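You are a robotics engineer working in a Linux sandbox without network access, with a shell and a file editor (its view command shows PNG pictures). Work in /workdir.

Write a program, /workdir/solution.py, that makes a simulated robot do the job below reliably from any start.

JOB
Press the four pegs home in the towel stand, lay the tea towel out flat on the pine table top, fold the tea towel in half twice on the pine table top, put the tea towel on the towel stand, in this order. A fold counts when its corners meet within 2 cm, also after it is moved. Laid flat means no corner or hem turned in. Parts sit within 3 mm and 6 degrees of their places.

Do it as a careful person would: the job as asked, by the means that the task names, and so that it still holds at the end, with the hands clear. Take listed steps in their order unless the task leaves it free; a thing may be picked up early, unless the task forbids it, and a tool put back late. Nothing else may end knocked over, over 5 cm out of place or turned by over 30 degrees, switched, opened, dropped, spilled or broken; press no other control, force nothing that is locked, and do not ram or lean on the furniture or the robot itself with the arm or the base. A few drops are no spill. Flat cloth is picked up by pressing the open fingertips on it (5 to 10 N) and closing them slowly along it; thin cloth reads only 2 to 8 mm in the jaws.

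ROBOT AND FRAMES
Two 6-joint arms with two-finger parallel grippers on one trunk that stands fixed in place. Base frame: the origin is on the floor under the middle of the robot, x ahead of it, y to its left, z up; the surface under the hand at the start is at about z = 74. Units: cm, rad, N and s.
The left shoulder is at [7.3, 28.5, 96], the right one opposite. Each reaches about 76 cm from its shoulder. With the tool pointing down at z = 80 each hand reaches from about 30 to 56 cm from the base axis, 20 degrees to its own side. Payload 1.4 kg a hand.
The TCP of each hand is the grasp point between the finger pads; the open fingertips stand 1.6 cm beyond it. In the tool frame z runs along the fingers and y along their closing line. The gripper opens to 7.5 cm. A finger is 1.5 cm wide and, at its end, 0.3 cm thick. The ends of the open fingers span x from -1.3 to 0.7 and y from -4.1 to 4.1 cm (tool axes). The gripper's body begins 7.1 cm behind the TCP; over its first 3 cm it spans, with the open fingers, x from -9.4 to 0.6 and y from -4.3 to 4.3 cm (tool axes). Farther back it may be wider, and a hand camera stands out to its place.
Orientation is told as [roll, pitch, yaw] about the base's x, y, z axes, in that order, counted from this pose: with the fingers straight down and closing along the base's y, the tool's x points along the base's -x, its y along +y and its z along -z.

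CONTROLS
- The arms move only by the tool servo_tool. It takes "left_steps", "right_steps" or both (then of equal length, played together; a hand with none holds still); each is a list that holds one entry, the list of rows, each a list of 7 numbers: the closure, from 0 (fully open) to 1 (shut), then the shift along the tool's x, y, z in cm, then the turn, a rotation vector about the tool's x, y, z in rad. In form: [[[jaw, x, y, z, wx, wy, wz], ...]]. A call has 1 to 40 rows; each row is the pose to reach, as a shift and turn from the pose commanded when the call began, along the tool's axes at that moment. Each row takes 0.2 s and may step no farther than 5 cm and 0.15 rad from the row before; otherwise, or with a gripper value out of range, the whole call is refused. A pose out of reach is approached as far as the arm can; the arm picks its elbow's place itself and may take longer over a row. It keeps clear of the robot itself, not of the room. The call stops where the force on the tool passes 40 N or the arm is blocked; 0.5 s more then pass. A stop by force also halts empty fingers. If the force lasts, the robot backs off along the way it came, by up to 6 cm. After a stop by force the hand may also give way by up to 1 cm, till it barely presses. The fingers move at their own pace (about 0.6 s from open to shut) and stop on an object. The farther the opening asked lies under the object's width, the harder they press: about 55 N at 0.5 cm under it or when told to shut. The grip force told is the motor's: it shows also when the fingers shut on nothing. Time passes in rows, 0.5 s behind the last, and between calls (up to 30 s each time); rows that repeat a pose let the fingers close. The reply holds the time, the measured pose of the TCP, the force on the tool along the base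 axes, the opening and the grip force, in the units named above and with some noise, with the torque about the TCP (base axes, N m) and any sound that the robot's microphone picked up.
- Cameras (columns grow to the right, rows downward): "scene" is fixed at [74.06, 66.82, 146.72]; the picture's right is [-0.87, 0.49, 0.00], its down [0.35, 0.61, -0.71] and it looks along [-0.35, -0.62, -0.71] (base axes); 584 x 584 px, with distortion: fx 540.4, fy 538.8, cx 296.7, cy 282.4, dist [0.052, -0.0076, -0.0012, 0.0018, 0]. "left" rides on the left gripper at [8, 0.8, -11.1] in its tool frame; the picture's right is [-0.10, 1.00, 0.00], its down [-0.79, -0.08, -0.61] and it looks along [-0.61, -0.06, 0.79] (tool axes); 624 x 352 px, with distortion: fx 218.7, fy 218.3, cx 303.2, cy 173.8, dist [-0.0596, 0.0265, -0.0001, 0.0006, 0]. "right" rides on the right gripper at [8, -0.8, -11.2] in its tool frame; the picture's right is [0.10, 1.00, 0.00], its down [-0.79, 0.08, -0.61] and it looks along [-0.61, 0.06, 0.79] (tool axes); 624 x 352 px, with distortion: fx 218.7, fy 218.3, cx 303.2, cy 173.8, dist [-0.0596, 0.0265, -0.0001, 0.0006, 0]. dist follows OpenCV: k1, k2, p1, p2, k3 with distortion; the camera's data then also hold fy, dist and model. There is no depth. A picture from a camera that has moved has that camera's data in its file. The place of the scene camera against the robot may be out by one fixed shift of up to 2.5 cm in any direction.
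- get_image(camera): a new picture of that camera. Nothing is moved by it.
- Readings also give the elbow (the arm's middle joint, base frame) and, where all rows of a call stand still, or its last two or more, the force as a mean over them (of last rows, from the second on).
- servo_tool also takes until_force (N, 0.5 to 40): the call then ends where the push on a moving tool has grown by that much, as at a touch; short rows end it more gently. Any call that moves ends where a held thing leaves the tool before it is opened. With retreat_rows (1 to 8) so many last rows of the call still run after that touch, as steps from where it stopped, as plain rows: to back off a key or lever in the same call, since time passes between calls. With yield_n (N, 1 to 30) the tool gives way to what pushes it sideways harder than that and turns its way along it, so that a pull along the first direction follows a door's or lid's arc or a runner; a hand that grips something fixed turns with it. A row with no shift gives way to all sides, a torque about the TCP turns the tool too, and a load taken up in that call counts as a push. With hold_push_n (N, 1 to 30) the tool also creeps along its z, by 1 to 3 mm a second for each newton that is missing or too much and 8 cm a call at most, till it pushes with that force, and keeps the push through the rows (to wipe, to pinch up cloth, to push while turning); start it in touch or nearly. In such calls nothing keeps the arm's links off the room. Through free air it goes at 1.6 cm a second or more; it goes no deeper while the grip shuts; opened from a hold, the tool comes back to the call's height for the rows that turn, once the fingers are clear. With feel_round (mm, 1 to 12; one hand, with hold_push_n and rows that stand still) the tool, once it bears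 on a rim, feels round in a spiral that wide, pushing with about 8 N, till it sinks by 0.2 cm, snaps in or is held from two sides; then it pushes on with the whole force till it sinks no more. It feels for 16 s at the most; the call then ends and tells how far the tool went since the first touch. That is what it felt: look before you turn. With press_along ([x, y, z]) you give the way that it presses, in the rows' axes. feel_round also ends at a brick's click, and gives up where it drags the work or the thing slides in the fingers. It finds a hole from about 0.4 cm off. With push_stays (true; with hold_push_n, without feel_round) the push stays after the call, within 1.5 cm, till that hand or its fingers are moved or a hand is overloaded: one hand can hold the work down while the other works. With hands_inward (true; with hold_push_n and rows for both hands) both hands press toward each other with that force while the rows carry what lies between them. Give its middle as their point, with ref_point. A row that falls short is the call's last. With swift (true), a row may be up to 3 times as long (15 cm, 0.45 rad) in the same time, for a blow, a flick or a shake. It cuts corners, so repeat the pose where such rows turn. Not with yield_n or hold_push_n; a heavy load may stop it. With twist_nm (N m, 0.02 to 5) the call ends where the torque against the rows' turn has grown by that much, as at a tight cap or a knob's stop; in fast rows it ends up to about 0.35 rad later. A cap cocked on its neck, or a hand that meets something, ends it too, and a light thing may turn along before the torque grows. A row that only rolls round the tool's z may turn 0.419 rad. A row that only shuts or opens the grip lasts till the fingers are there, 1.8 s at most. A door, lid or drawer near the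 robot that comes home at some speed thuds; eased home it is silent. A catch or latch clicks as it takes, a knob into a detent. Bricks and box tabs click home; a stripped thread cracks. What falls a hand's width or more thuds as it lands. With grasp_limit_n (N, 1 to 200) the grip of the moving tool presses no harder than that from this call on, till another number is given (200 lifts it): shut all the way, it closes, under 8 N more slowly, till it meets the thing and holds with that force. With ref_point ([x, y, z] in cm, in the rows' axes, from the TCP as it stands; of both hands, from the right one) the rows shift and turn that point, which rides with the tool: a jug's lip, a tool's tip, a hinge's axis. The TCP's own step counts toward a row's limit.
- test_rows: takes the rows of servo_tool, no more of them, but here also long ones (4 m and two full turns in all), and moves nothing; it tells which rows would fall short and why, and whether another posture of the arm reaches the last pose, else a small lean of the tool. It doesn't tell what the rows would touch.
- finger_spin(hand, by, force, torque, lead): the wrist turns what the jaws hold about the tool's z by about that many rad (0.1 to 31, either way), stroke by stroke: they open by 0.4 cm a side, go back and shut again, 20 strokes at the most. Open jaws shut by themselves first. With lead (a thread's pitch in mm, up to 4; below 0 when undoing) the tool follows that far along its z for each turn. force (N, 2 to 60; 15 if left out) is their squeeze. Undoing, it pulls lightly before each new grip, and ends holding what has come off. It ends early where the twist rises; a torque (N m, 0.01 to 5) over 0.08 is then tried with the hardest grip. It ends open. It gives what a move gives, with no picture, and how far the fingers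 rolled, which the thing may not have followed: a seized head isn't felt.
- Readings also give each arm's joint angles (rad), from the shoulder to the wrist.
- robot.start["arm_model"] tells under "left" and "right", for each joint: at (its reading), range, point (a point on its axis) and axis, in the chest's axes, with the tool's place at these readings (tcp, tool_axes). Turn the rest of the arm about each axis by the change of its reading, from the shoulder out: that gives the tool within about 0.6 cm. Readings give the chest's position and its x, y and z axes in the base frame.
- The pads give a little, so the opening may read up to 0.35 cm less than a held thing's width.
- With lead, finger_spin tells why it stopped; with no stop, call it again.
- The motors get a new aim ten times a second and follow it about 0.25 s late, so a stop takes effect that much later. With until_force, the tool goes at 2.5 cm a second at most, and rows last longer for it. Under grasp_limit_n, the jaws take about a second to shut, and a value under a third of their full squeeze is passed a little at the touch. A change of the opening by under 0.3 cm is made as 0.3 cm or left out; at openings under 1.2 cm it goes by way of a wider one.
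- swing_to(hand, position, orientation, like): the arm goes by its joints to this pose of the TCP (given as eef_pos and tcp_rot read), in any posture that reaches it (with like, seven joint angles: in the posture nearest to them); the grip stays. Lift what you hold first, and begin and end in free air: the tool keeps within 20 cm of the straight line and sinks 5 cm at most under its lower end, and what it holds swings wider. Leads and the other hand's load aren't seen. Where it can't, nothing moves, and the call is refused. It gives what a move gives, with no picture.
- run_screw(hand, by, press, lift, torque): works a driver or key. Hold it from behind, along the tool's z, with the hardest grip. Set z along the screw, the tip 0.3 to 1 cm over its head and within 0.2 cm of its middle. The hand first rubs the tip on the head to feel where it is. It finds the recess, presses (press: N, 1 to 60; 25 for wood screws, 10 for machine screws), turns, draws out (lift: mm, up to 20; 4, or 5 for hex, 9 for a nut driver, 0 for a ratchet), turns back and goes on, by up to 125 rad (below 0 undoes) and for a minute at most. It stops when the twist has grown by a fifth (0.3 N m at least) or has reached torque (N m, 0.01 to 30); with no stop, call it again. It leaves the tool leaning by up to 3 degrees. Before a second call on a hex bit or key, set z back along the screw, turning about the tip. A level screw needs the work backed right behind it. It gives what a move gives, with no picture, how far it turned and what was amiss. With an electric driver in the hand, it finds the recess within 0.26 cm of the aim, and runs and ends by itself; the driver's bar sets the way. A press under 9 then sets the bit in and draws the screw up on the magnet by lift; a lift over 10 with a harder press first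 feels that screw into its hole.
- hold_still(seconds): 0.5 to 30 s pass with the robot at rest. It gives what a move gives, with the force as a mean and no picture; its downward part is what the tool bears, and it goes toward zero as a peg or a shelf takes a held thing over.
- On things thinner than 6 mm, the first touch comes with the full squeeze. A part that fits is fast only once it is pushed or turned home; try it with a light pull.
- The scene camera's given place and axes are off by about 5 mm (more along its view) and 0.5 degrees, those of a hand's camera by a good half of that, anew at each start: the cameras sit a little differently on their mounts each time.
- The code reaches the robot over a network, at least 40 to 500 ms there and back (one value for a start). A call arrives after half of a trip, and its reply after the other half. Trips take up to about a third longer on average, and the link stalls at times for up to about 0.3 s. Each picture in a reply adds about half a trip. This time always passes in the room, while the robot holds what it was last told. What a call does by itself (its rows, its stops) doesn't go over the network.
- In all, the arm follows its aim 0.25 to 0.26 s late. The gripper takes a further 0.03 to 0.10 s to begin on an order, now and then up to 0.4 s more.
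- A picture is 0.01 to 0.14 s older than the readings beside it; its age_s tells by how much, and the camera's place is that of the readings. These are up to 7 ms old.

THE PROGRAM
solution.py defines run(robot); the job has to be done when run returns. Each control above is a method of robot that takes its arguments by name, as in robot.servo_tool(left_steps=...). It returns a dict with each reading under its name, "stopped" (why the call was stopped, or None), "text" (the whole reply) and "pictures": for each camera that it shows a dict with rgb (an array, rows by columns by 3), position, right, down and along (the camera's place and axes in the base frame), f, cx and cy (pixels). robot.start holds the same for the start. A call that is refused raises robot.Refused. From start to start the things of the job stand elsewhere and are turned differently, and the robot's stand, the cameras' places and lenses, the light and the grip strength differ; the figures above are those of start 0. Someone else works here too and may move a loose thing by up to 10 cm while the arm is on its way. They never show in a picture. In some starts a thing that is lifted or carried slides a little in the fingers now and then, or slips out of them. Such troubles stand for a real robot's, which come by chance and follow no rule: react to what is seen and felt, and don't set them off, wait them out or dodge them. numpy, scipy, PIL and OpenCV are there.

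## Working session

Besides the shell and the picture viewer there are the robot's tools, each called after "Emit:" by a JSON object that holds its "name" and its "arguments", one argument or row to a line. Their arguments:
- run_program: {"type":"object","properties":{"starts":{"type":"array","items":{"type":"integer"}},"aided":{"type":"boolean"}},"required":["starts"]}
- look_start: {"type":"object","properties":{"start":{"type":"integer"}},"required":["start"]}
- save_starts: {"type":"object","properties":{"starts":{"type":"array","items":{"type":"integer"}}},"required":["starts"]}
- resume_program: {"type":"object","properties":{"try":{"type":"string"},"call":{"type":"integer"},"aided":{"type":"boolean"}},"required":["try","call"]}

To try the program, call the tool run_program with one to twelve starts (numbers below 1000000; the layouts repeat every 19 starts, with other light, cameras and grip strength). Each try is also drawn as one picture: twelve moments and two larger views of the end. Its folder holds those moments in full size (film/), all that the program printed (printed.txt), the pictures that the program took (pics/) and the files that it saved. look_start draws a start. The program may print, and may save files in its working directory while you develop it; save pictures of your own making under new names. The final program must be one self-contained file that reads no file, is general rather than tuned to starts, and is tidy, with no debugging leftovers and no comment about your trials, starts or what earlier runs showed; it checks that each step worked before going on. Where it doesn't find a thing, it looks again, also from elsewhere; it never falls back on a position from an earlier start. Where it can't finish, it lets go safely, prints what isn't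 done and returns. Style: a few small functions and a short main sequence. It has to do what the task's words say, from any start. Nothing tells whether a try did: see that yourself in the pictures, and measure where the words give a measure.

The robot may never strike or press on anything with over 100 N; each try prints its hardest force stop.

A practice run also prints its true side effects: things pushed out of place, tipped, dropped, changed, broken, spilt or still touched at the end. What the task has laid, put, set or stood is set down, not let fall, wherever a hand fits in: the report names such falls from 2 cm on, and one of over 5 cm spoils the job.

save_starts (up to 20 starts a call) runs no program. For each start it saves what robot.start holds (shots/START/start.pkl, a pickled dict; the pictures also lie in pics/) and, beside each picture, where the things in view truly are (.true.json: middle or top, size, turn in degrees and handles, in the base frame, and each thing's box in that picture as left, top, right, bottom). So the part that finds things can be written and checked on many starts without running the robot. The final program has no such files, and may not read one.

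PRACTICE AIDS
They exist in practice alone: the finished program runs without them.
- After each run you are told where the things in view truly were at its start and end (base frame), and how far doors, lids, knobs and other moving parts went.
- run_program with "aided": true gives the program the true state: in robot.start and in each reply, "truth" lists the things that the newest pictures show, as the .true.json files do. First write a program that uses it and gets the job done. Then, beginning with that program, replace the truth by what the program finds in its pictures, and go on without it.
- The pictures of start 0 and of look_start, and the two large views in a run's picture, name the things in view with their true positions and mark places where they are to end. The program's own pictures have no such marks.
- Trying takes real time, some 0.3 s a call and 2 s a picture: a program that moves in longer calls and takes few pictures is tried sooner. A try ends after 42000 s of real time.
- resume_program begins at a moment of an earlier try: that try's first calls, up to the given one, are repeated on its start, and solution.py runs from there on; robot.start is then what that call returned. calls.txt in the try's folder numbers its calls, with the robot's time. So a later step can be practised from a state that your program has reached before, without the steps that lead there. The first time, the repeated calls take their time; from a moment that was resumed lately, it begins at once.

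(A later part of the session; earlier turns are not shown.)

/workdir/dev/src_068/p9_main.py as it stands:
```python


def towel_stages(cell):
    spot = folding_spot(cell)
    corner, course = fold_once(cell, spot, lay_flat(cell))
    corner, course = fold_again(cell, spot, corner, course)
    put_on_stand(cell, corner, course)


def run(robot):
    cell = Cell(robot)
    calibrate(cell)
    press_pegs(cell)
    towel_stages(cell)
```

```bash
cd /workdir; ls; wc -l src/*.py dev/*.py | tail -80
```

```text
__pycache__
build.sh
dev
pics
runs
shots
solution.py
src
start0
view
    23 dev/k10.py
    11 dev/k11.py
     8 dev/k12.py
    27 dev/k2.py
    41 dev/k3.py
     3 dev/k4.py
    19 dev/k5.py
     3 dev/k6.py
    23 dev/k7.py
    20 dev/k8.py
     3 dev/k9.py
    36 dev/kin.py
   162 dev/klib.py
    15 dev/lay.py
     7 dev/mk.py
     8 dev/near.py
     8 dev/pi.py
    15 dev/pi2.py
     7 dev/r2.py
    14 dev/r3.py
    13 dev/rl.py
    32 dev/rlib.py
    18 dev/sh.py
    19 dev/sheet.py
    81 dev/spy.py
     8 dev/stack.py
    14 dev/su.py
    19 dev/t1.py
    21 dev/t10.py
    13 dev/t11.py
    24 dev/t12.py
     8 dev/t13.py
    11 dev/t14.py
    28 dev/t15.py
    47 dev/t16.py
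    13 dev/t17.py
    13 dev/t18.py
     3 dev/t19.py
    16 dev/t2.py
     9 dev/t20.py
     6 dev/t21.py
     8 dev/t22.py
    15 dev/t23.py
     5 dev/t24.py
     9 dev/t25.py
    19 dev/t26.py
     7 dev/t27.py
    15 dev/t28.py
    18 dev/t29.py
    15 dev/t3.py
    11 dev/t30.py
     8 dev/t31.py
    16 dev/t32.py
    10 dev/t33.py
     4 dev/t34.py
    15 dev/t35.py
    13 dev/t36.py
    16 dev/t37.py
    13 dev/t38.py
    12 dev/t4.py
    16 dev/t5.py
    42 dev/t6.py
    18 dev/t7.py
    14 dev/t8.py
     9 dev/t9.py
    16 dev/top.py
    75 dev/track.py
    10 dev/tuck.py
    33 dev/var.py
    21 dev/var0.py
    78 dev/vlib.py
    58 dev/wlib.py
    23 dev/x1.py
    15 dev/x2.py
    12 dev/x3.py
    46 dev/x4.py
    12 dev/x5.py
    85 dev/xlib.py
    11 dev/zoom.py
  3777 total
```

```bash
cd /workdir; cat src/p1_base.py src/p2_view.py src/p5_arm.py
```

```text
"""Pegs into the towel stand, tea towel laid flat, folded twice and put on the stand."""
import contextlib
import copy
import itertools
import re
from functools import partial, reduce

import cv2
import numpy as np
from scipy.optimize import least_squares
from scipy.spatial.transform import Rotation

TABLE = 74.0
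BOARD = TABLE + 1.7
BOARD_HALF, HOLE_HALF, HOLE_RADIUS = 14.0, 12.25, 0.92
PEG_LENGTH, PEG_RADIUS = 6.0, 0.9
TOWEL_LENGTH, TOWEL_WIDTH = 40.0, 34.0
TRAY = np.array([[4.5, 11, 0], [-4.5, 11, 0], [-4.5, -11, 0], [4.5, -11, 0]])
UP = np.array([0.0, 0.0, 1.0])
DOWN = np.diag([-1.0, 1.0, -1.0])
RANDOM = np.random.default_rng(0)


class Trouble(Exception):
    """A step could not be done."""


# ---------------------------------------------------------------- geometry

def rot(vector):
    return Rotation.from_rotvec(np.array(vector, float)).as_matrix()


def rotvec(matrix):
    return Rotation.from_matrix(matrix).as_rotvec()


def norm(vector):
    return np.linalg.norm(vector, axis=-1)


def unit(vector):
    return vector / (norm(vector)[..., None] + 1e-9)


def at(point, z):
    return np.array([point[0], point[1], z], float)


def way(degrees):
    """The level direction with this heading."""
    angle = np.radians(degrees)
    return np.stack([np.cos(angle), np.sin(angle), 0 * angle], -1)


def heading(vector):
    return np.degrees(np.arctan2(vector[1], vector[0]))


def motion(pivot, vector):
    """The turn by a rotation vector about pivot, as a 4 x 4 matrix."""
    matrix = np.eye(4)
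    matrix[:3, :3] = rot(vector)
    matrix[:3, 3] = pivot - matrix[:3, :3] @ pivot
    return matrix


def moved(matrix, point, axes):
    return matrix[:3, :3] @ point + matrix[:3, 3], matrix[:3, :3] @ axes


def lean(towards, degrees):
    """The turn that swings downward fingers towards a heading."""
    return rot(way(towards - 90.0) * np.radians(degrees))


def hand(facing):
    """Fingers straight down, the hand's camera looking towards this heading."""
    return rot(UP * np.radians(facing)) @ DOWN


# ---------------------------------------------------------------- pictures

class View:
    """A picture with the place of its camera."""

    def __init__(self, picture):
        self.rgb = picture["rgb"].astype(np.float32)
        self.eye = np.array(picture["position"], float)
        self.axes = np.array([picture[k] for k in ("right", "down", "along")], float)
        self.focal, self.middle = np.array([picture["f"], picture["fy"]]), np.array([picture["cx"], picture["cy"]])
        self.dist = picture["dist"]
        self.hidden = np.zeros(self.rgb.shape[:2], np.uint8)

    def corrected(self, error, shift=0.0):
        view, (eye, axes) = copy.copy(self), moved(error, self.eye, self.axes.T)
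        view.eye, view.axes = eye + shift, axes.T
        return view

    def project(self, points):
        local = (np.asarray(points) - self.eye) @ self.axes.T
        depth = np.maximum(local[..., 2], 1e-3)
        x, y = np.clip(local[..., 0] / depth, -3, 3), np.clip(local[..., 1] / depth, -3, 3)
        k1, k2, p1, p2, k3 = self.dist
        r2 = np.minimum(x * x + y * y, 3.5)
        gain = 1 + r2 * (k1 + r2 * (k2 + r2 * k3))
        u = x * gain + 2 * p1 * x * y + p2 * (r2 + 2 * x * x)
        v = y * gain + 2 * p2 * x * y + p1 * (r2 + 2 * y * y)
        return np.stack([u, v], -1) * self.focal + self.middle

    def slide(self, points, z):
        """The points moved along their lines of sight to the height z."""
        rays = np.asarray(points) - self.eye
        return self.eye + rays * (z - self.eye[2]) / rays[..., 2:]

    def hide(self, points, margin=7):
        """Marks the convex hull of the points as not to be looked at."""
        hull = cv2.convexHull(np.round(self.project(points)).astype(np.int32))
        cv2.fillConvexPoly(self.hidden, hull, 1)
        cv2.polylines(self.hidden, [hull], True, 1, margin)

    def tones(self, blur):
        """The blurred colours over the brightness around them; not a number where hidden."""
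        around = cv2.blur(cv2.blur(self.rgb.mean(2), (31, 31)), (31, 31)) + 20
        tones = cv2.GaussianBlur(self.rgb, (0, 0), blur) / around[..., None]
        tones[self.hidden > 0] = np.nan
        return tones


def sample(image, pixels):
    pixels = pixels.astype(np.float32)
    return cv2.remap(image, pixels[..., 0], pixels[..., 1], cv2.INTER_LINEAR, borderValue=(np.nan,) * 4)


def edge_merit(view, outlines, merit, blur):
    """How well each point of each convex outline lies on an edge; merit judges the tones inside and outside."""
    pixels, tones = view.project(outlines), view.tones(blur)
    outward = unit(np.gradient(pixels, axis=1)[..., ::-1] * [1, -1])
    sense = np.sign(((pixels - pixels.mean(1, keepdims=True)) * outward).sum((1, 2)))
    outward *= 1.4 * blur * sense[:, None, None]
    return np.nan_to_num(merit(sample(tones, pixels - outward), sample(tones, pixels + outward)))


def fit(view, outline, merit, guess, spread, blur=2.0, count=3000):
    """Searches guess +- spread for the values whose outline lies best on edges. Gives them and their merit."""
    guess, spread = np.array(guess, float), np.array(spread, float)
    tries = guess + spread * RANDOM.uniform(-1, 1, (count, len(guess)))
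    for width in np.geomspace(blur, 0.8, 9):
        merits = edge_merit(view, outline(tries), merit, width).mean(1)
        best = tries[np.argsort(-merits)[:24]]
        pick = RANDOM.integers(0, len(best), (3, 600))
        tries = best[pick[0] // 2] + 0.6 * (best[pick[1]] - best[pick[2]])
        tries += 0.008 * width * spread * RANDOM.normal(size=tries.shape)
        tries = np.clip(np.r_[best, tries], guess - spread, guess + spread)
    note(view, outline(best[:1])[0], merits.max(), best[0])
    return best[0], merits.max()


def black_inside(inside, outside):
    return np.tanh(np.maximum(0.8 - inside.sum(-1) / (outside.sum(-1) + 1e-3), 0) / 0.3)


def browner_inside(inside, outside):
    return np.tanh((outside - inside) @ [-0.1, 0.6, 0.5] / 0.2)


def any_edge(inside, outside):
    return np.tanh(norm(outside - inside) / 0.4)


def note(*a):
    pass


# ---------------------------------------------------------------- the arms

FINGER, OPENING = 1.6, 7.5
STIFFNESS = 1900.0, 7800.0, 7800.0


class Arm:
    """One arm. A pose is a pair of the TCP's place and the tool's axes, corrected for the wrist's measured twist."""

    def __init__(self, robot, side):
        self.robot, self.side, self.state = robot, side, robot.start
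        self.root = at(robot.start["arm_model"][side]["point"][0], robot.start["chest position"][2])
        self.twist, self.jaw = np.zeros(3), float(self.width() < 7)
        self.command, self.adrift, self.sounds = self.reading(), False, ""

    def width(self):
        return self.state[self.side + "_gripper_width"]

    def reading(self):
        turn = Rotation.from_euler("xyz", self.state[self.side + "_tcp_rot"]).as_matrix() @ DOWN
        return np.array(self.state[self.side + "_eef_pos"], float), turn

    def joints(self, point, turn):
        """For a pose: the places of shoulder, wrist and hub, and the axes of the two joints between the last two."""
        hub = point - 16.55 * turn[:, 2] - 4.4 * turn[:, 0]
        out = unit(at(hub - self.root, 0))
        across = np.cross(UP, out)
        down = unit(turn[:, 2] - across * (turn[:, 2] @ across))
        return self.root + 2 * out, hub - 7.4 * down, hub, across, np.cross(across, down)

    def reaches(self, point, turn, margin=1.5):
        point, turn = self.as_read(point, turn)
        shoulder, wrist, hub, across, back = self.joints(point, turn)
        span, out = min(norm(wrist - shoulder), 51.5), np.cross(across, UP)
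        forearm = np.arctan2((wrist - shoulder)[2], (wrist - shoulder) @ out) - np.arccos((span - 62 / span) / 50.4)
        pitch = np.arctan2((hub - wrist) @ out, (wrist - hub)[2])
        return span < 51.45 - margin and forearm - pitch < 0.17 and back @ turn[:, 0] > np.cos(2.0)

    def error(self, point, turn, twist):
        """What takes a pose as read to the true one if the wrist's joints are off by twist.

        The readings are right in place, though not in angle, for fingers that point straight down ahead."""
        def bend(point, turn):
            _, wrist, hub, across, back = self.joints(point, turn)
            return motion(wrist, twist[1] * across) @ motion(hub, twist[0] * back + twist[2] * turn[:, 2])

        ahead, error = self.root + [35, 0, -15], bend(point, turn)
        error[:3, 3] += ahead - moved(bend(ahead, DOWN), ahead, DOWN)[0]
        return error

    def as_true(self, point, turn):
        return moved(self.error(point, turn, self.twist), point, turn)

    def as_read(self, point, turn):
        pose = point, turn
        for _ in range(2):
            pose = moved(np.linalg.inv(self.error(*pose, self.twist)), point, turn)
        return pose

    def pose(self):
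        return self.as_true(*self.reading())

    def tip(self):
        point, turn = self.pose()
        return point + FINGER * turn[:, 2]

    def goal(self):
        return self.as_true(*self.command)

    def outward(self, point, tilt):
        """The pose at point whose fingers lean away from the shoulder by tilt."""
        facing = heading(np.asarray(point) - self.root)
        return np.array(point, float), lean(facing, tilt) @ hand(facing)

    def least_tilt(self, point, least=5):
        return next((tilt for tilt in range(least, 60, 2)
                     if self.reaches(*self.outward(point, tilt), np.interp(tilt, [30, 40], [2.6, 1.5]))), 60)

    def placed(self, tip, turn, towards=None, margins=(2.5, 1.0)):
        """The pose with the fingertips at tip, turned so but leaning as much as the reach asks for."""
        towards = heading(tip - self.root) if towards is None else towards
        for margin, tilt in itertools.product(margins, sorted(range(-30, 70, 2), key=abs)):
            if self.reaches(*tip_at(tip, lean(towards, tilt) @ turn), margin):
                return tip_at(tip, lean(towards, tilt) @ turn)
        return tip_at(tip, turn)

    def can_take(self, *poses):
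        """Whether the arm gets through these poses without meeting the robot."""
        rows = copy.copy(self).rows(poses, [])
        return "would fall short" not in self.robot.test_rows(**{self.side + "_steps": rows})["text"]

    def pressing(self, point, turn, force):
        """The pose to command so that the soft joints press straight down with force at this pose."""
        shoulder, wrist = self.joints(point, turn)[:2]
        pose = point, turn
        for pivot, stiffness in zip((wrist, self.state[self.side + "_elbow"], shoulder), STIFFNESS):
            pose = moved(motion(pivot, np.cross(point - pivot, -force * UP) / stiffness), *pose)
        return pose

    def rows(self, poses, jaws):
        (origin, axes), rows = self.command, []
        for k, pose in enumerate(poses):
            point, turn = self.command = self.as_read(*pose)
            self.jaw = jaws[k] if k < len(jaws) else self.jaw
            rows.append([self.jaw, *(axes.T @ (point - origin)), *rotvec(axes.T @ turn)])
        return [rows]

    def move(self, *poses, **options):
        move({self: poses}, **options)

    def grip(self, jaw):
        self.move(self.goal(), jaw=jaw)

    def shift(self, vector, **options):
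        point, turn = self.goal()
        self.move((point + vector, turn), **options)

    def anchor(self):
        """In free air: makes the commanded pose known again after a call that was cut short."""
        if self.adrift:
            point, turn = self.command
            with contextlib.suppress(self.robot.Refused):
                self.state = self.robot.swing_to(
                    hand=self.side, position=list(point), like=self.state[self.side + "_joint angles"],
                    orientation=list(Rotation.from_matrix(turn @ DOWN).as_euler("xyz")))
                self.adrift = False

    def look(self):
        view = View(self.robot.get_image(camera=self.side)["pictures"][self.side])
        point, turn = self.reading()
        parts = [itertools.product((-9, -0.2), (-5.3, 5.3), (-7, -10))]
        for side in (-1, 1):
            inner = side * self.width() / 2
            parts.append([*itertools.product((-1.3, 0.8), (inner, inner + side * 0.4), [1.8]),
                          *itertools.product((-4, 0.8), (inner, inner + side * 2.6), [-6]),
                          *itertools.product((-9, 0.5), (inner - side * 2, inner + side * 2.6), [-7.5])])
        for part in parts:
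            view.hide(point + np.array(list(part)) @ turn.T)
        return view.corrected(self.error(point, turn, self.twist))


def play(paths, jaws=None, **options):
    """Runs one row for each pose of each arm's path, with the jaws listed for it. Gives the rows left, and why."""
    count = max(map(len, paths.values()))
    for first in range(0, count, 40):
        steps = {arm.side + "_steps": arm.rows(path[first:first + 40], (jaws or {}).get(arm, [])[first:])
                 for arm, path in paths.items()}
        reply = next(iter(paths)).robot.servo_tool(**steps, **options)
        for arm in paths:
            arm.state = reply
            arm.sounds += reply.get("heard") or ""
        why = reply["stopped"] or next((f"{key}: {reply[key]}" for key in reply if "out of reach" in key), None)
        if why:
            for arm in paths:
                arm.command, arm.adrift = arm.reading(), True
            row = re.search(r"row (\d+)", why)
            return max(count - first - int(row[1] if row else 1), 1), why
    return 0, None


def tip_at(tip, turn):
    return tip - FINGER * turn[:, 2], turn


def between(first, last, share):
    return first[0] + share * (last[0] - first[0]), first[1] @ rot(share * rotvec(first[1].T @ last[1]))


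def move(stations, jaw=None, step=4.0, rest=1, patience=3):
    """Takes the arms together through their lists of poses, in straight lines; goes on after a harmless stop."""
    paths = {arm: [arm.goal()] for arm in stations}
    for poses in zip(*stations.values()):
        legs = [(path[-1], pose) for path, pose in zip(paths.values(), poses)]
        count = 1 + int(max(max(norm(b[0] - a[0]) / step, norm(rotvec(a[1].T @ b[1])) / 0.13) for a, b in legs))
        for path, leg in zip(paths.values(), legs):
            path += [between(*leg, (i + 1) / count) for i in range(count)]
    left, why = play({arm: path[1:] + path[-1:] * rest for arm, path in paths.items()},
                     None if jaw is None else {arm: [jaw] for arm in paths})
    if why and max(norm(arm.goal()[0] - path[-1][0]) for arm, path in paths.items()) + 2 * ("reach" not in why) > 1:
        patience -= 1 if "reach" in why or "left the tool" in why else 2
        if patience < 0:
            raise Trouble(why)
        move({arm: path[-max(left - rest, 1):] for arm, path in paths.items()}, None, step + 0.1, rest, patience)


def together(*stations, **options):
    """Moves the arms through stations that each give a pose for every arm."""
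    move({arm: [station[arm] for station in stations] for arm in stations[0]}, **options)
```

```bash
cd /workdir; cat src/p8_towel.py src/p9_main.py
```

```text
# ---------------------------------------------------------------- taking and leaving cloth

def holds_cloth(arm):
    return 0.02 < arm.width() < 0.9


def check_held(*arms):
    if not all(map(holds_cloth, arms)):
        raise Trouble("the towel slipped out of the fingers")


def sight_corner(arm, guess, inward, facing):
    """Looks from straight above for the corner near guess. Gives its tip."""
    for height, ahead, aside in ((8, 4.5, 0), (12, 8, 2), (12, 8, -3)):
        tip = guess + height * UP + ahead * way(facing) + (1 + aside) * way(inward)
        arm.move(arm.placed(tip, lean(facing, -10) @ hand(facing), margins=[1.0]), jaw=0.5)
        found = find_corner(arm.look(), guess, inward, 4 + abs(aside))
        if found is not None:
            return found
    raise Trouble("a corner of the towel is not to be seen")


def pinch_pose(arm, edge, inward, facing, inset, gap=0.8):
    """One fingertip on the table just outside the cloth's edge, the other on the cloth; and the jaw for that."""
    middle = at(edge, TABLE) + (inset - gap) / 2 * way(inward)
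    for tilt in sorted(range(-20, 42, 2), key=abs):
        turn = lean(inward, 3) @ lean(facing, tilt) @ hand(facing)
        point = middle - FINGER * turn[:, 2] - np.interp(tilt, [-8, 0, 8], [-0.3, 0.17, 0.65]) * turn[:, 0]
        if arm.reaches(point, turn) and arm.reaches(point + 3 * UP, turn):
            return point, turn, 1 - (inset + gap) / OPENING
    raise Trouble("a corner of the towel is out of reach")


def close_slowly(arm, pose):
    play({arm: [pose] * 6}, {arm: np.linspace(arm.jaw, 1, 6)[1:]})


def press_down(arm, point, turn, jaw):
    """Presses the fingertips on what lies at this pose. Gives the point aimed at."""
    arm.move(*((point + h * UP, turn) for h in (6, 2.5, 1.5)), jaw=jaw)
    point = point - 0.6 * at(arm.pose()[0] - point, 0)
    arm.move((point + 0.7 * UP, turn), arm.pressing(point - 0.3 * UP, turn, 8), step=1.5)
    return point


def pinch(arm, point, turn, jaw):
    """Presses the open fingertips down, closes them along the cloth and lifts it a little."""
    point = press_down(arm, point, turn, jaw)
    close_slowly(arm, arm.goal())
    arm.move((point + 2 * UP, turn), step=2, jaw=1.0)
    return holds_cloth(arm) and arm.width() > 0.075


def pinch_corner(arm, guess, inward, facing, bite=2.6):
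    for inset in bite + np.array([0, 0.2, 0.5, 0.2]):
        corner = sight_corner(arm, guess, inward, facing)
        play = GEAR_PLAY * np.sin(np.radians(facing - heading(corner - arm.root))) ** 2 * way(facing)
        if pinch(arm, *pinch_pose(arm, corner - play, inward, facing, inset)):
            return
    raise Trouble("the towel could not be pinched up")


def settle(tips, axes=(1, 1, 1), steps=4):
    """Pushes the commands on until the fingertips, which the joints' friction holds back, are at their places."""
    for _ in range(steps):
        misses = {arm: (tip - arm.tip()) * axes for arm, tip in tips.items()}
        misses = {arm: miss * min(1, 0.8 / norm(miss)) for arm, miss in misses.items() if norm(miss) > 0.25}
        if misses:
            together({arm: (arm.goal()[0] + miss, arm.goal()[1]) for arm, miss in misses.items()})


def slide(arm, start, vector, facing, jaw):
    """Presses the fingertips on the cloth at start and draws all that lies under them along by vector."""
    point, turn = arm.placed(start, hand(facing))
    arm.move((point + 8 * UP, turn), (point + 1.4 * UP, turn), jaw=jaw, step=2.5)
    arm.move(arm.pressing(point, turn, 5), step=0.8)
    end = arm.tip() + vector + max(0.7 - 0.2 * norm(vector), 0) * unit(vector)
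    arm.move(arm.pressing(point + vector + unit(vector), turn, 5), step=0.8)
    settle({arm: end}, (1, 1, 0))
    arm.move((arm.pose()[0] + 6 * UP, turn), step=2)


def iron(arm, places, facing, jaw):
    """Presses the cloth flat at these places."""
    for place in places:
        point, turn = arm.placed(place, hand(facing))
        arm.move((press_down(arm, point, turn, jaw) + 5 * UP, turn), step=2)


def iron_corner(arm, corner, inward, facing):
    corner = sight_corner(arm, corner, inward, facing)
    iron(arm, [corner + inset * way(inward) + 0.3 * UP for inset in (4.0, 2.8)], facing, 0.8)


def scoop(arm, lip, inward, side):
    """Brings the lower finger up under the cloth that juts out at lip and closes, so that no layer is pushed in.

    Gives the place on the cloth up to which the fingertips reach."""
    def lower_finger(out, up, jaw=0.0):
        across = np.cos(np.radians(tilt)) * way(inward) + np.sin(np.radians(tilt)) * UP
        return lip - out * way(inward) + up * UP + (1 - jaw) * OPENING / 2 * across

    for tilt in range(37, 10, -3):
        turn, start = lean(inward, tilt) @ hand(inward + side), OVERHANG + 1.2 - 2.4 * np.tan(np.radians(tilt))
        path = [tip_at(lower_finger(*place), turn) for place in ((4.5, 3), (4.5, 0), (start + 1.6, -2.4))]
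        if arm.can_take(*((point - 0.9 * way(inward) - 0.4 * UP, turn) for point, _ in path)):
            break
    arm.move(*path, jaw=0.0, step=1.5)
    for share in (0, 0.35, 0.7, 1):
        arm.jaw = 0.45 * share
        settle({arm: lower_finger(start + share * (0.3 - start), 2.7 * share - 2.4, arm.jaw)}, steps=5)
    reached, (point, turn) = arm.tip() - lower_finger(0, 0, arm.jaw) + lip, arm.goal()
    play({arm: [(point + 0.3 * k * UP, turn) for k in range(1, 7)]}, {arm: np.linspace(arm.jaw, 1, 6)[1:]})
    arm.grip(1.0)
    check_held(arm)
    return at(reached, TABLE)


def grip_at_edge(arm, edge, corner, course, inward, side):
    """Slides a corner out over the table's edge and takes all its layers by their faces.

    Gives the hand's turn and the way from the corner to the fingertips."""
    for attempt in range(4):
        corner = sight_corner(arm, corner, course + 45, inward + side)
        miss = (edge - OVERHANG - corner[0]) * way(0)
        if -0.4 - 0.5 * (attempt > 0) < miss[0] < 0.5 or attempt == 3:
            break
        slide(arm, at(corner, TABLE + 0.5) + 8 * way(course + 45), miss, inward + side, 0.5)
        corner = corner + miss
    lip = at(corner, TABLE) + (edge - corner[0]) / way(course + 45)[0] * way(course + 45)
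    depth = at(scoop(arm, lip, inward, side) - corner, 0)
    return arm.goal()[1], depth


def let_go(cell, *arms):
    """Opens a little, and each hand in turn backs off along the corner it held, which lays that down."""
    together({arm: arm.goal() for arm in arms}, jaw=0.72)
    for arm in arms:
        point, turn = arm.pose()[0], arm.goal()[1]
        out, upright = unit(at(-turn[:, 1] * np.sign(turn[2, 1]), 0)), hand(heading(-turn[:, 0]))
        tip = point + FINGER * turn[:, 2] + 3 * out
        arm.move(arm.placed(tip + 0.6 * UP, between((tip, turn), (tip, upright), 0.5)[1]),
                 arm.placed(tip + 8 * UP, upright), step=1.5)
        cell.make_way(arm)


def lay_onto(cell, tips, course):
    """Brings the held corners back against course and down, with the fingertips to their places, and lets go."""
    def poses(ahead, height):
        return {arm: arm.placed(at(tip, TABLE + height) + ahead * way(course), turn, margins=[2.3, 1.0])
                for arm, (tip, turn) in tips.items()}

    together(poses(6, 6.5), poses(3, 3.4), poses(0.8, 1.6), step=1.5)
    settle({arm: at(tip, TABLE + 1.8) for arm, (tip, _) in tips.items()})
    check_held(*tips)
    let_go(cell, cell.right, cell.left)


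# ---------------------------------------------------------------- the towel

SPREAD_AT, SPREAD_COURSE = np.array([46.0, -18.5, TABLE]), 12
FOLD_COURSE = 70
HEM_HALF = TOWEL_WIDTH / 2 - 1.35
OVERHANG = 2.05
GEAR_PLAY = 0.6
WITHIN_REACH = np.array([41.0, -3.0, TABLE])


def locate_towel(cell, z=TABLE):
    """The towel's corners, anticlockwise from the near left one, and the area it covers."""
    cell.park(cell.left, cell.right)
    views = [cell.scene()]
    for arm, place, tilt in ((cell.right, [46, -24, 103], 40), (cell.right, [36, -30, 98], 10),
                             (cell.left, [38, 22, 101], 20), (None, None, None)):
        found = find_towel(views, z)
        if found is not None:
            return found
        if arm is not None:
            arm.move(arm.placed(np.array(place), lean(0, tilt) @ hand(0)))
            views.append(arm.look())
            cell.park(arm)
    raise Trouble("the towel is not to be seen")


def course_of(corners):
    """The heading from the towel's near hem to its far one."""
    return heading(corners[2:].sum(0) - corners[:2].sum(0))


def lies_flat(corners, area):
    sides = norm(corners - np.roll(corners, -1, 0)) - [TOWEL_WIDTH, TOWEL_LENGTH] * 2
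    return sides.min() > -2.0 and area > 0.92 * TOWEL_WIDTH * TOWEL_LENGTH


def shake_out(cell):
    """Swings the towel back and forth by its near corners, throws it out and draws it back down on the table."""
    left, right, course = cell.left, cell.right, SPREAD_COURSE

    def held(ahead, height, forward=None):
        if forward is None:
            forward = min(np.interp(ahead, [-10, 28], [58, 88]), np.interp(height, [20, 33, 41], [55, 80, 90]))
        middle, side = SPREAD_AT + ahead * way(course) + height * UP, 12 + 23 * min(height / 20, 1)
        turns = (lean(course, forward) @ lean(course - 90, tilt) @ hand(course - 90) for tilt in (side, 0))
        return {arm: arm.placed(middle + sign * (HEM_HALF - 0.5) * way(course + 90), turn, course, [1.0])
                for arm, sign, turn in zip((left, right), (1, -1), turns)}

    def low(ahead, height, tilt):
        middle = SPREAD_AT + ahead * way(course) + height * UP
        return {arm: arm.placed(middle + sign * HEM_HALF * way(course + 90),
                                lean(course - sign * 45, tilt) @ hand(course - 90 - sign * 45))
                for arm, sign in ((left, 1), (right, -1))}

    together(held(3, 20, 20), held(0, 44), held(16.3, 44.7), step=3.5, rest=8)
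    check_held(left, right)
    swing = [held(*place) for place in ((4.3, 44.7), (-7.7, 44.7), (4.6, 40), (17, 38.8), (29.3, 41.3), (28.9, 35.6),
                                        (26.6, 27.1), (20.6, 18.4), (18.6, 15.4))]
    play({arm: [station[arm] for station in swing] for arm in (left, right)}, swift=True)
    together(held(14, 15.4, 45), low(7, 12, 29), low(2.5, 6, 19), low(0, 1.5, 15), step=3)
    together({arm: arm.goal() for arm in (left, right)}, jaw=0.6)
    together({arm: (arm.goal()[0] + 8 * UP, arm.goal()[1]) for arm in (left, right)}, step=2)


def take_near_corners(cell, corners):
    """Pinches up the two near corners. The left hand first draws its corner closer if that is at the end of its reach."""
    left, right, course, corner = cell.left, cell.right, course_of(corners), corners[0]
    pinch_corner(right, corners[1], course + 45, course - 45, 2.3)
    start, corner = corner, corner if norm((corner - left.root)[:2]) < 50 else WITHIN_REACH
    hem = at(corner - right.tip(), 0)
    right.shift(max(norm(hem) - TOWEL_WIDTH + 5, 0) * unit(hem), step=2)
    if corner is WITHIN_REACH:
        inset = 2.8 * way(course - 45) + 0.1 * UP
        slide(left, start + inset, corner - start, course - 45, 1.0)
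    pinch_corner(left, corner, course - 45, course - 135)


def lay_flat(cell):
    corners, _ = locate_towel(cell)
    for _ in range(3):
        take_near_corners(cell, corners)
        shake_out(cell)
        iron_corner(cell.left, SPREAD_AT - 2 * way(SPREAD_COURSE) + TOWEL_WIDTH / 2 * way(SPREAD_COURSE + 90),
                    SPREAD_COURSE - 45, SPREAD_COURSE - 135)
        corners, area = locate_towel(cell)
        if lies_flat(corners, area):
            return corners
    raise Trouble("the towel does not lie flat")


def folding_spot(cell):
    """The place on the table's near edge for the towel's corners, with room between the tray and the stand."""
    for place in ([41, -30], [45, -25], [38, -34]):
        cell.right.move(cell.right.placed(at(place, 97), lean(90, -12) @ hand(90)))
        view = cell.right.look()
        edge, tray = find_edge(view), find_tray(view)
        if edge is not None and tray is not None:
            break
    else:
        raise Trouble("the table's edge and the tray are not to be seen")
    cell.park(cell.right)
    across = way(FOLD_COURSE)
    least = (tray @ across).max() + 4
    most = (square(cell.locate_stand(), BOARD_HALF, TABLE) @ across).min() - TOWEL_LENGTH / 2 - 3.5
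    return np.array([edge, (min(max(least, np.array([edge, -7.5, 0]) @ across), most) - edge * across[0]) / across[1], TABLE])


def hem_held(cell, middle, course, ahead, height, forward, askew=0):
    """The poses in which the hands hold the near hem across course, so far ahead of middle and so high."""
    middle, half = middle + ahead * way(course) + height * UP, (HEM_HALF - 1.4) * way(course + 90)
    outward = np.interp(course, [SPREAD_COURSE, FOLD_COURSE], [SPREAD_COURSE, -40])
    return {cell.left: cell.left.placed(middle + half, lean(outward, 0.8 * forward) @ hand(course - 90 - askew)),
            cell.right: cell.right.placed(middle - half - np.interp(height, [15, 36], [0, 1.5]) * UP,
                                          lean(course, forward) @ hand(course - 90))}


def lift_towel(cell, corners):
    take_near_corners(cell, corners)
    together(hem_held(cell, corners[:2].mean(0), course_of(corners), 4, 20, 20),
             hem_held(cell, SPREAD_AT, FOLD_COURSE - 30, -2, 42, 45), step=2.5)


def fold_once(cell, spot):
    """Trails the hanging towel's lower half on the table from spot on and lays the held corners on its corners."""
    left, right, course = cell.left, cell.right, FOLD_COURSE
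    aim = spot - 1.5 * way(course - 90)
    for _ in range(6):
        held = partial(hem_held, cell, aim + TOWEL_WIDTH / 2 * way(course - 90), course)
        together(held(3, 36, 40), held(-5, 42, 40), step=2.5, rest=3)
        together(held(-5, 40.2, 40), held(5, 36.5, 40), held(12.5, 30.5, 40), held(19, 24, 40), held(23.5, 18, 35),
                 held(11.5, 11.5, -3, 14), step=2)
        check_held(left, right)
        near = find_corner(left.look(), spot + way(0), FOLD_COURSE - 45, 7)
        far = None if near is None else find_corner(right.look(), near + TOWEL_WIDTH * way(FOLD_COURSE - 90), 115, 7)
        if far is not None:
            miss, veer = spot - near, FOLD_COURSE - 90 - heading(far - near)
            if abs(miss[0]) < 1.8 and abs(miss[1]) < 1.8 and abs(veer) < 4 and norm(far - near) > TOWEL_WIDTH - 1.5:
                break
            course += 0.7 * veer
        if near is not None:
            aim = aim + 0.8 * (spot - near)
    else:
        raise Trouble("the towel's lower half does not come to lie straight")
    course = FOLD_COURSE - veer
    lay_onto(cell, {right: (far + 2.25 * way(course + 48), lean(course + 45, 32) @ hand(course - 45)),
                    left: (near + 3.0 * way(course - 26), lean(course - 45, 30) @ hand(course - 140))}, course)
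    iron(left, [near + (TOWEL_LENGTH / 2 - 1.7) * way(course) + d * way(course - 90) + 0.2 * UP for d in (15, 9, 3.2)],
         course - 180, 0.6)
    cell.make_way(left)
    iron_corner(right, near, course - 45, course + 45)
    return near, course - 90


def fold_again(cell, spot, corner, course):
    """Hangs the once folded towel over the table's edge, draws it up again and lays its ends together there."""
    left, right, inward = cell.left, cell.right, 0
    turn, depth = grip_at_edge(right, spot[0], corner, course, inward, 90)
    end = at(right.tip() - depth, TABLE + 0.6) + (TOWEL_LENGTH / 2 - 0.6) * way(course + 90)
    right.move(tip_at(at(right.tip(), TABLE + 2.2), lean(90, 14) @ turn))
    pinch_corner(left, end, course - 35, course + 55)
    span, course = (left.tip() - right.tip()) @ way(course + 90) + 0.9, FOLD_COURSE - 84
    aim, pull = spot + way(course + 90), 29.5

    def held(ahead, height, skew=0):
        tip = aim + ahead * way(course) + height * UP
        return {right: right.placed(tip, lean(course + 90, 25) @ hand(course + 100), margins=[1.5]),
                left: left.placed(tip + span * way(course + 90) - skew * way(course),
                                  lean(course - 90, 30) @ hand(course + 75))}

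    log('span', span)
    for _ in range(5):
        together(held(3, 12), held(1, 24), held(-7.5, 34), step=2.5, rest=3)
        together(held(-7.5, 25), held(0.5, 24), held(9.5, 20, 0.5), held(17.5, 13, 0.8), held(pull - 4, 7, 0.8),
                 held(pull, 5, 0.8), held(pull - 5, 9.5), held(pull - 10, 12), held(pull - 17, 10.5), step=2)
        check_held(left, right)
        corner = find_corner(right.look(), spot, course + 45, 11)
        end = find_corner(left.look(), spot + 0.8 * UP + (TOWEL_LENGTH / 2 - 1) * way(course + 90), course - 45, 11)
        if corner is not None:
            miss = spot + [1, 0.5, 0] - corner
            if end is not None and miss[0] < 1.7 and abs(miss[1]) < 3:
                break
            aim, pull = aim + 0.8 * miss[1] * way(course + 90), pull + max(miss[0], 0)
    else:
        raise Trouble("the towel's lower half does not come to lie on the table")
    course = heading(end - corner) - 90
    tip = corner + depth + 0.3 * way(inward) - 0.85 * way(course + 90)
    lay_onto(cell, {left: (tip + (span - 0.9) * way(course + 90), lean(course - 35, 25) @ hand(course + 55)),
                    right: (tip, turn)}, course)
    iron_corner(left, corner, course + 45, course - 45)
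    return corner, course


def put_on_stand(cell, spot, corner, course):
    """The left hand takes all four corners, hangs the towel over the stand and lays it down towards itself."""
    arm, inward = cell.left, min(course + 45, 15)
    stand = cell.locate_stand()
    grip_at_edge(arm, spot[0], corner, course, inward, -90)

    def held(place, ahead, height, forward):
        course = place[2]
        return arm.placed(at(place, BOARD + height) + ahead * way(course), lean(course, forward) @ hand(course - 90))

    start = at(arm.tip(), inward)
    arm.move(held(start, 2, 3, 35), held(start, 6, 10, 20), held(start, 12, 30, 20), step=2.5)
    arm.move(held(stand, 14, 33, 30), held(stand, 15, 27, 30), step=2.5, rest=4)
    check_held(arm)
    arm.move(*(held(stand, *place) for place in (
        (14, 24, 30), (9, 21, 25), (3, 15, 20), (-3, 8, 25), (-6.5, 3.5, 35), (-8, 1.2, 42))), step=2)
    let_go(cell, arm)
    iron_corner(arm, at(stand, BOARD) - 11 * way(stand[2]), stand[2], stand[2] - 90)
    cell.make_way(arm)


def towel_stages(cell):
    spot = folding_spot(cell)
    lift_towel(cell, lay_flat(cell))
    corner, course = fold_once(cell, spot)
    corner, course = fold_again(cell, spot, corner, course)
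    put_on_stand(cell, spot, corner, course)


def run(robot):
    cell = Cell(robot)
    calibrate(cell)
    press_pegs(cell)
    towel_stages(cell)
```

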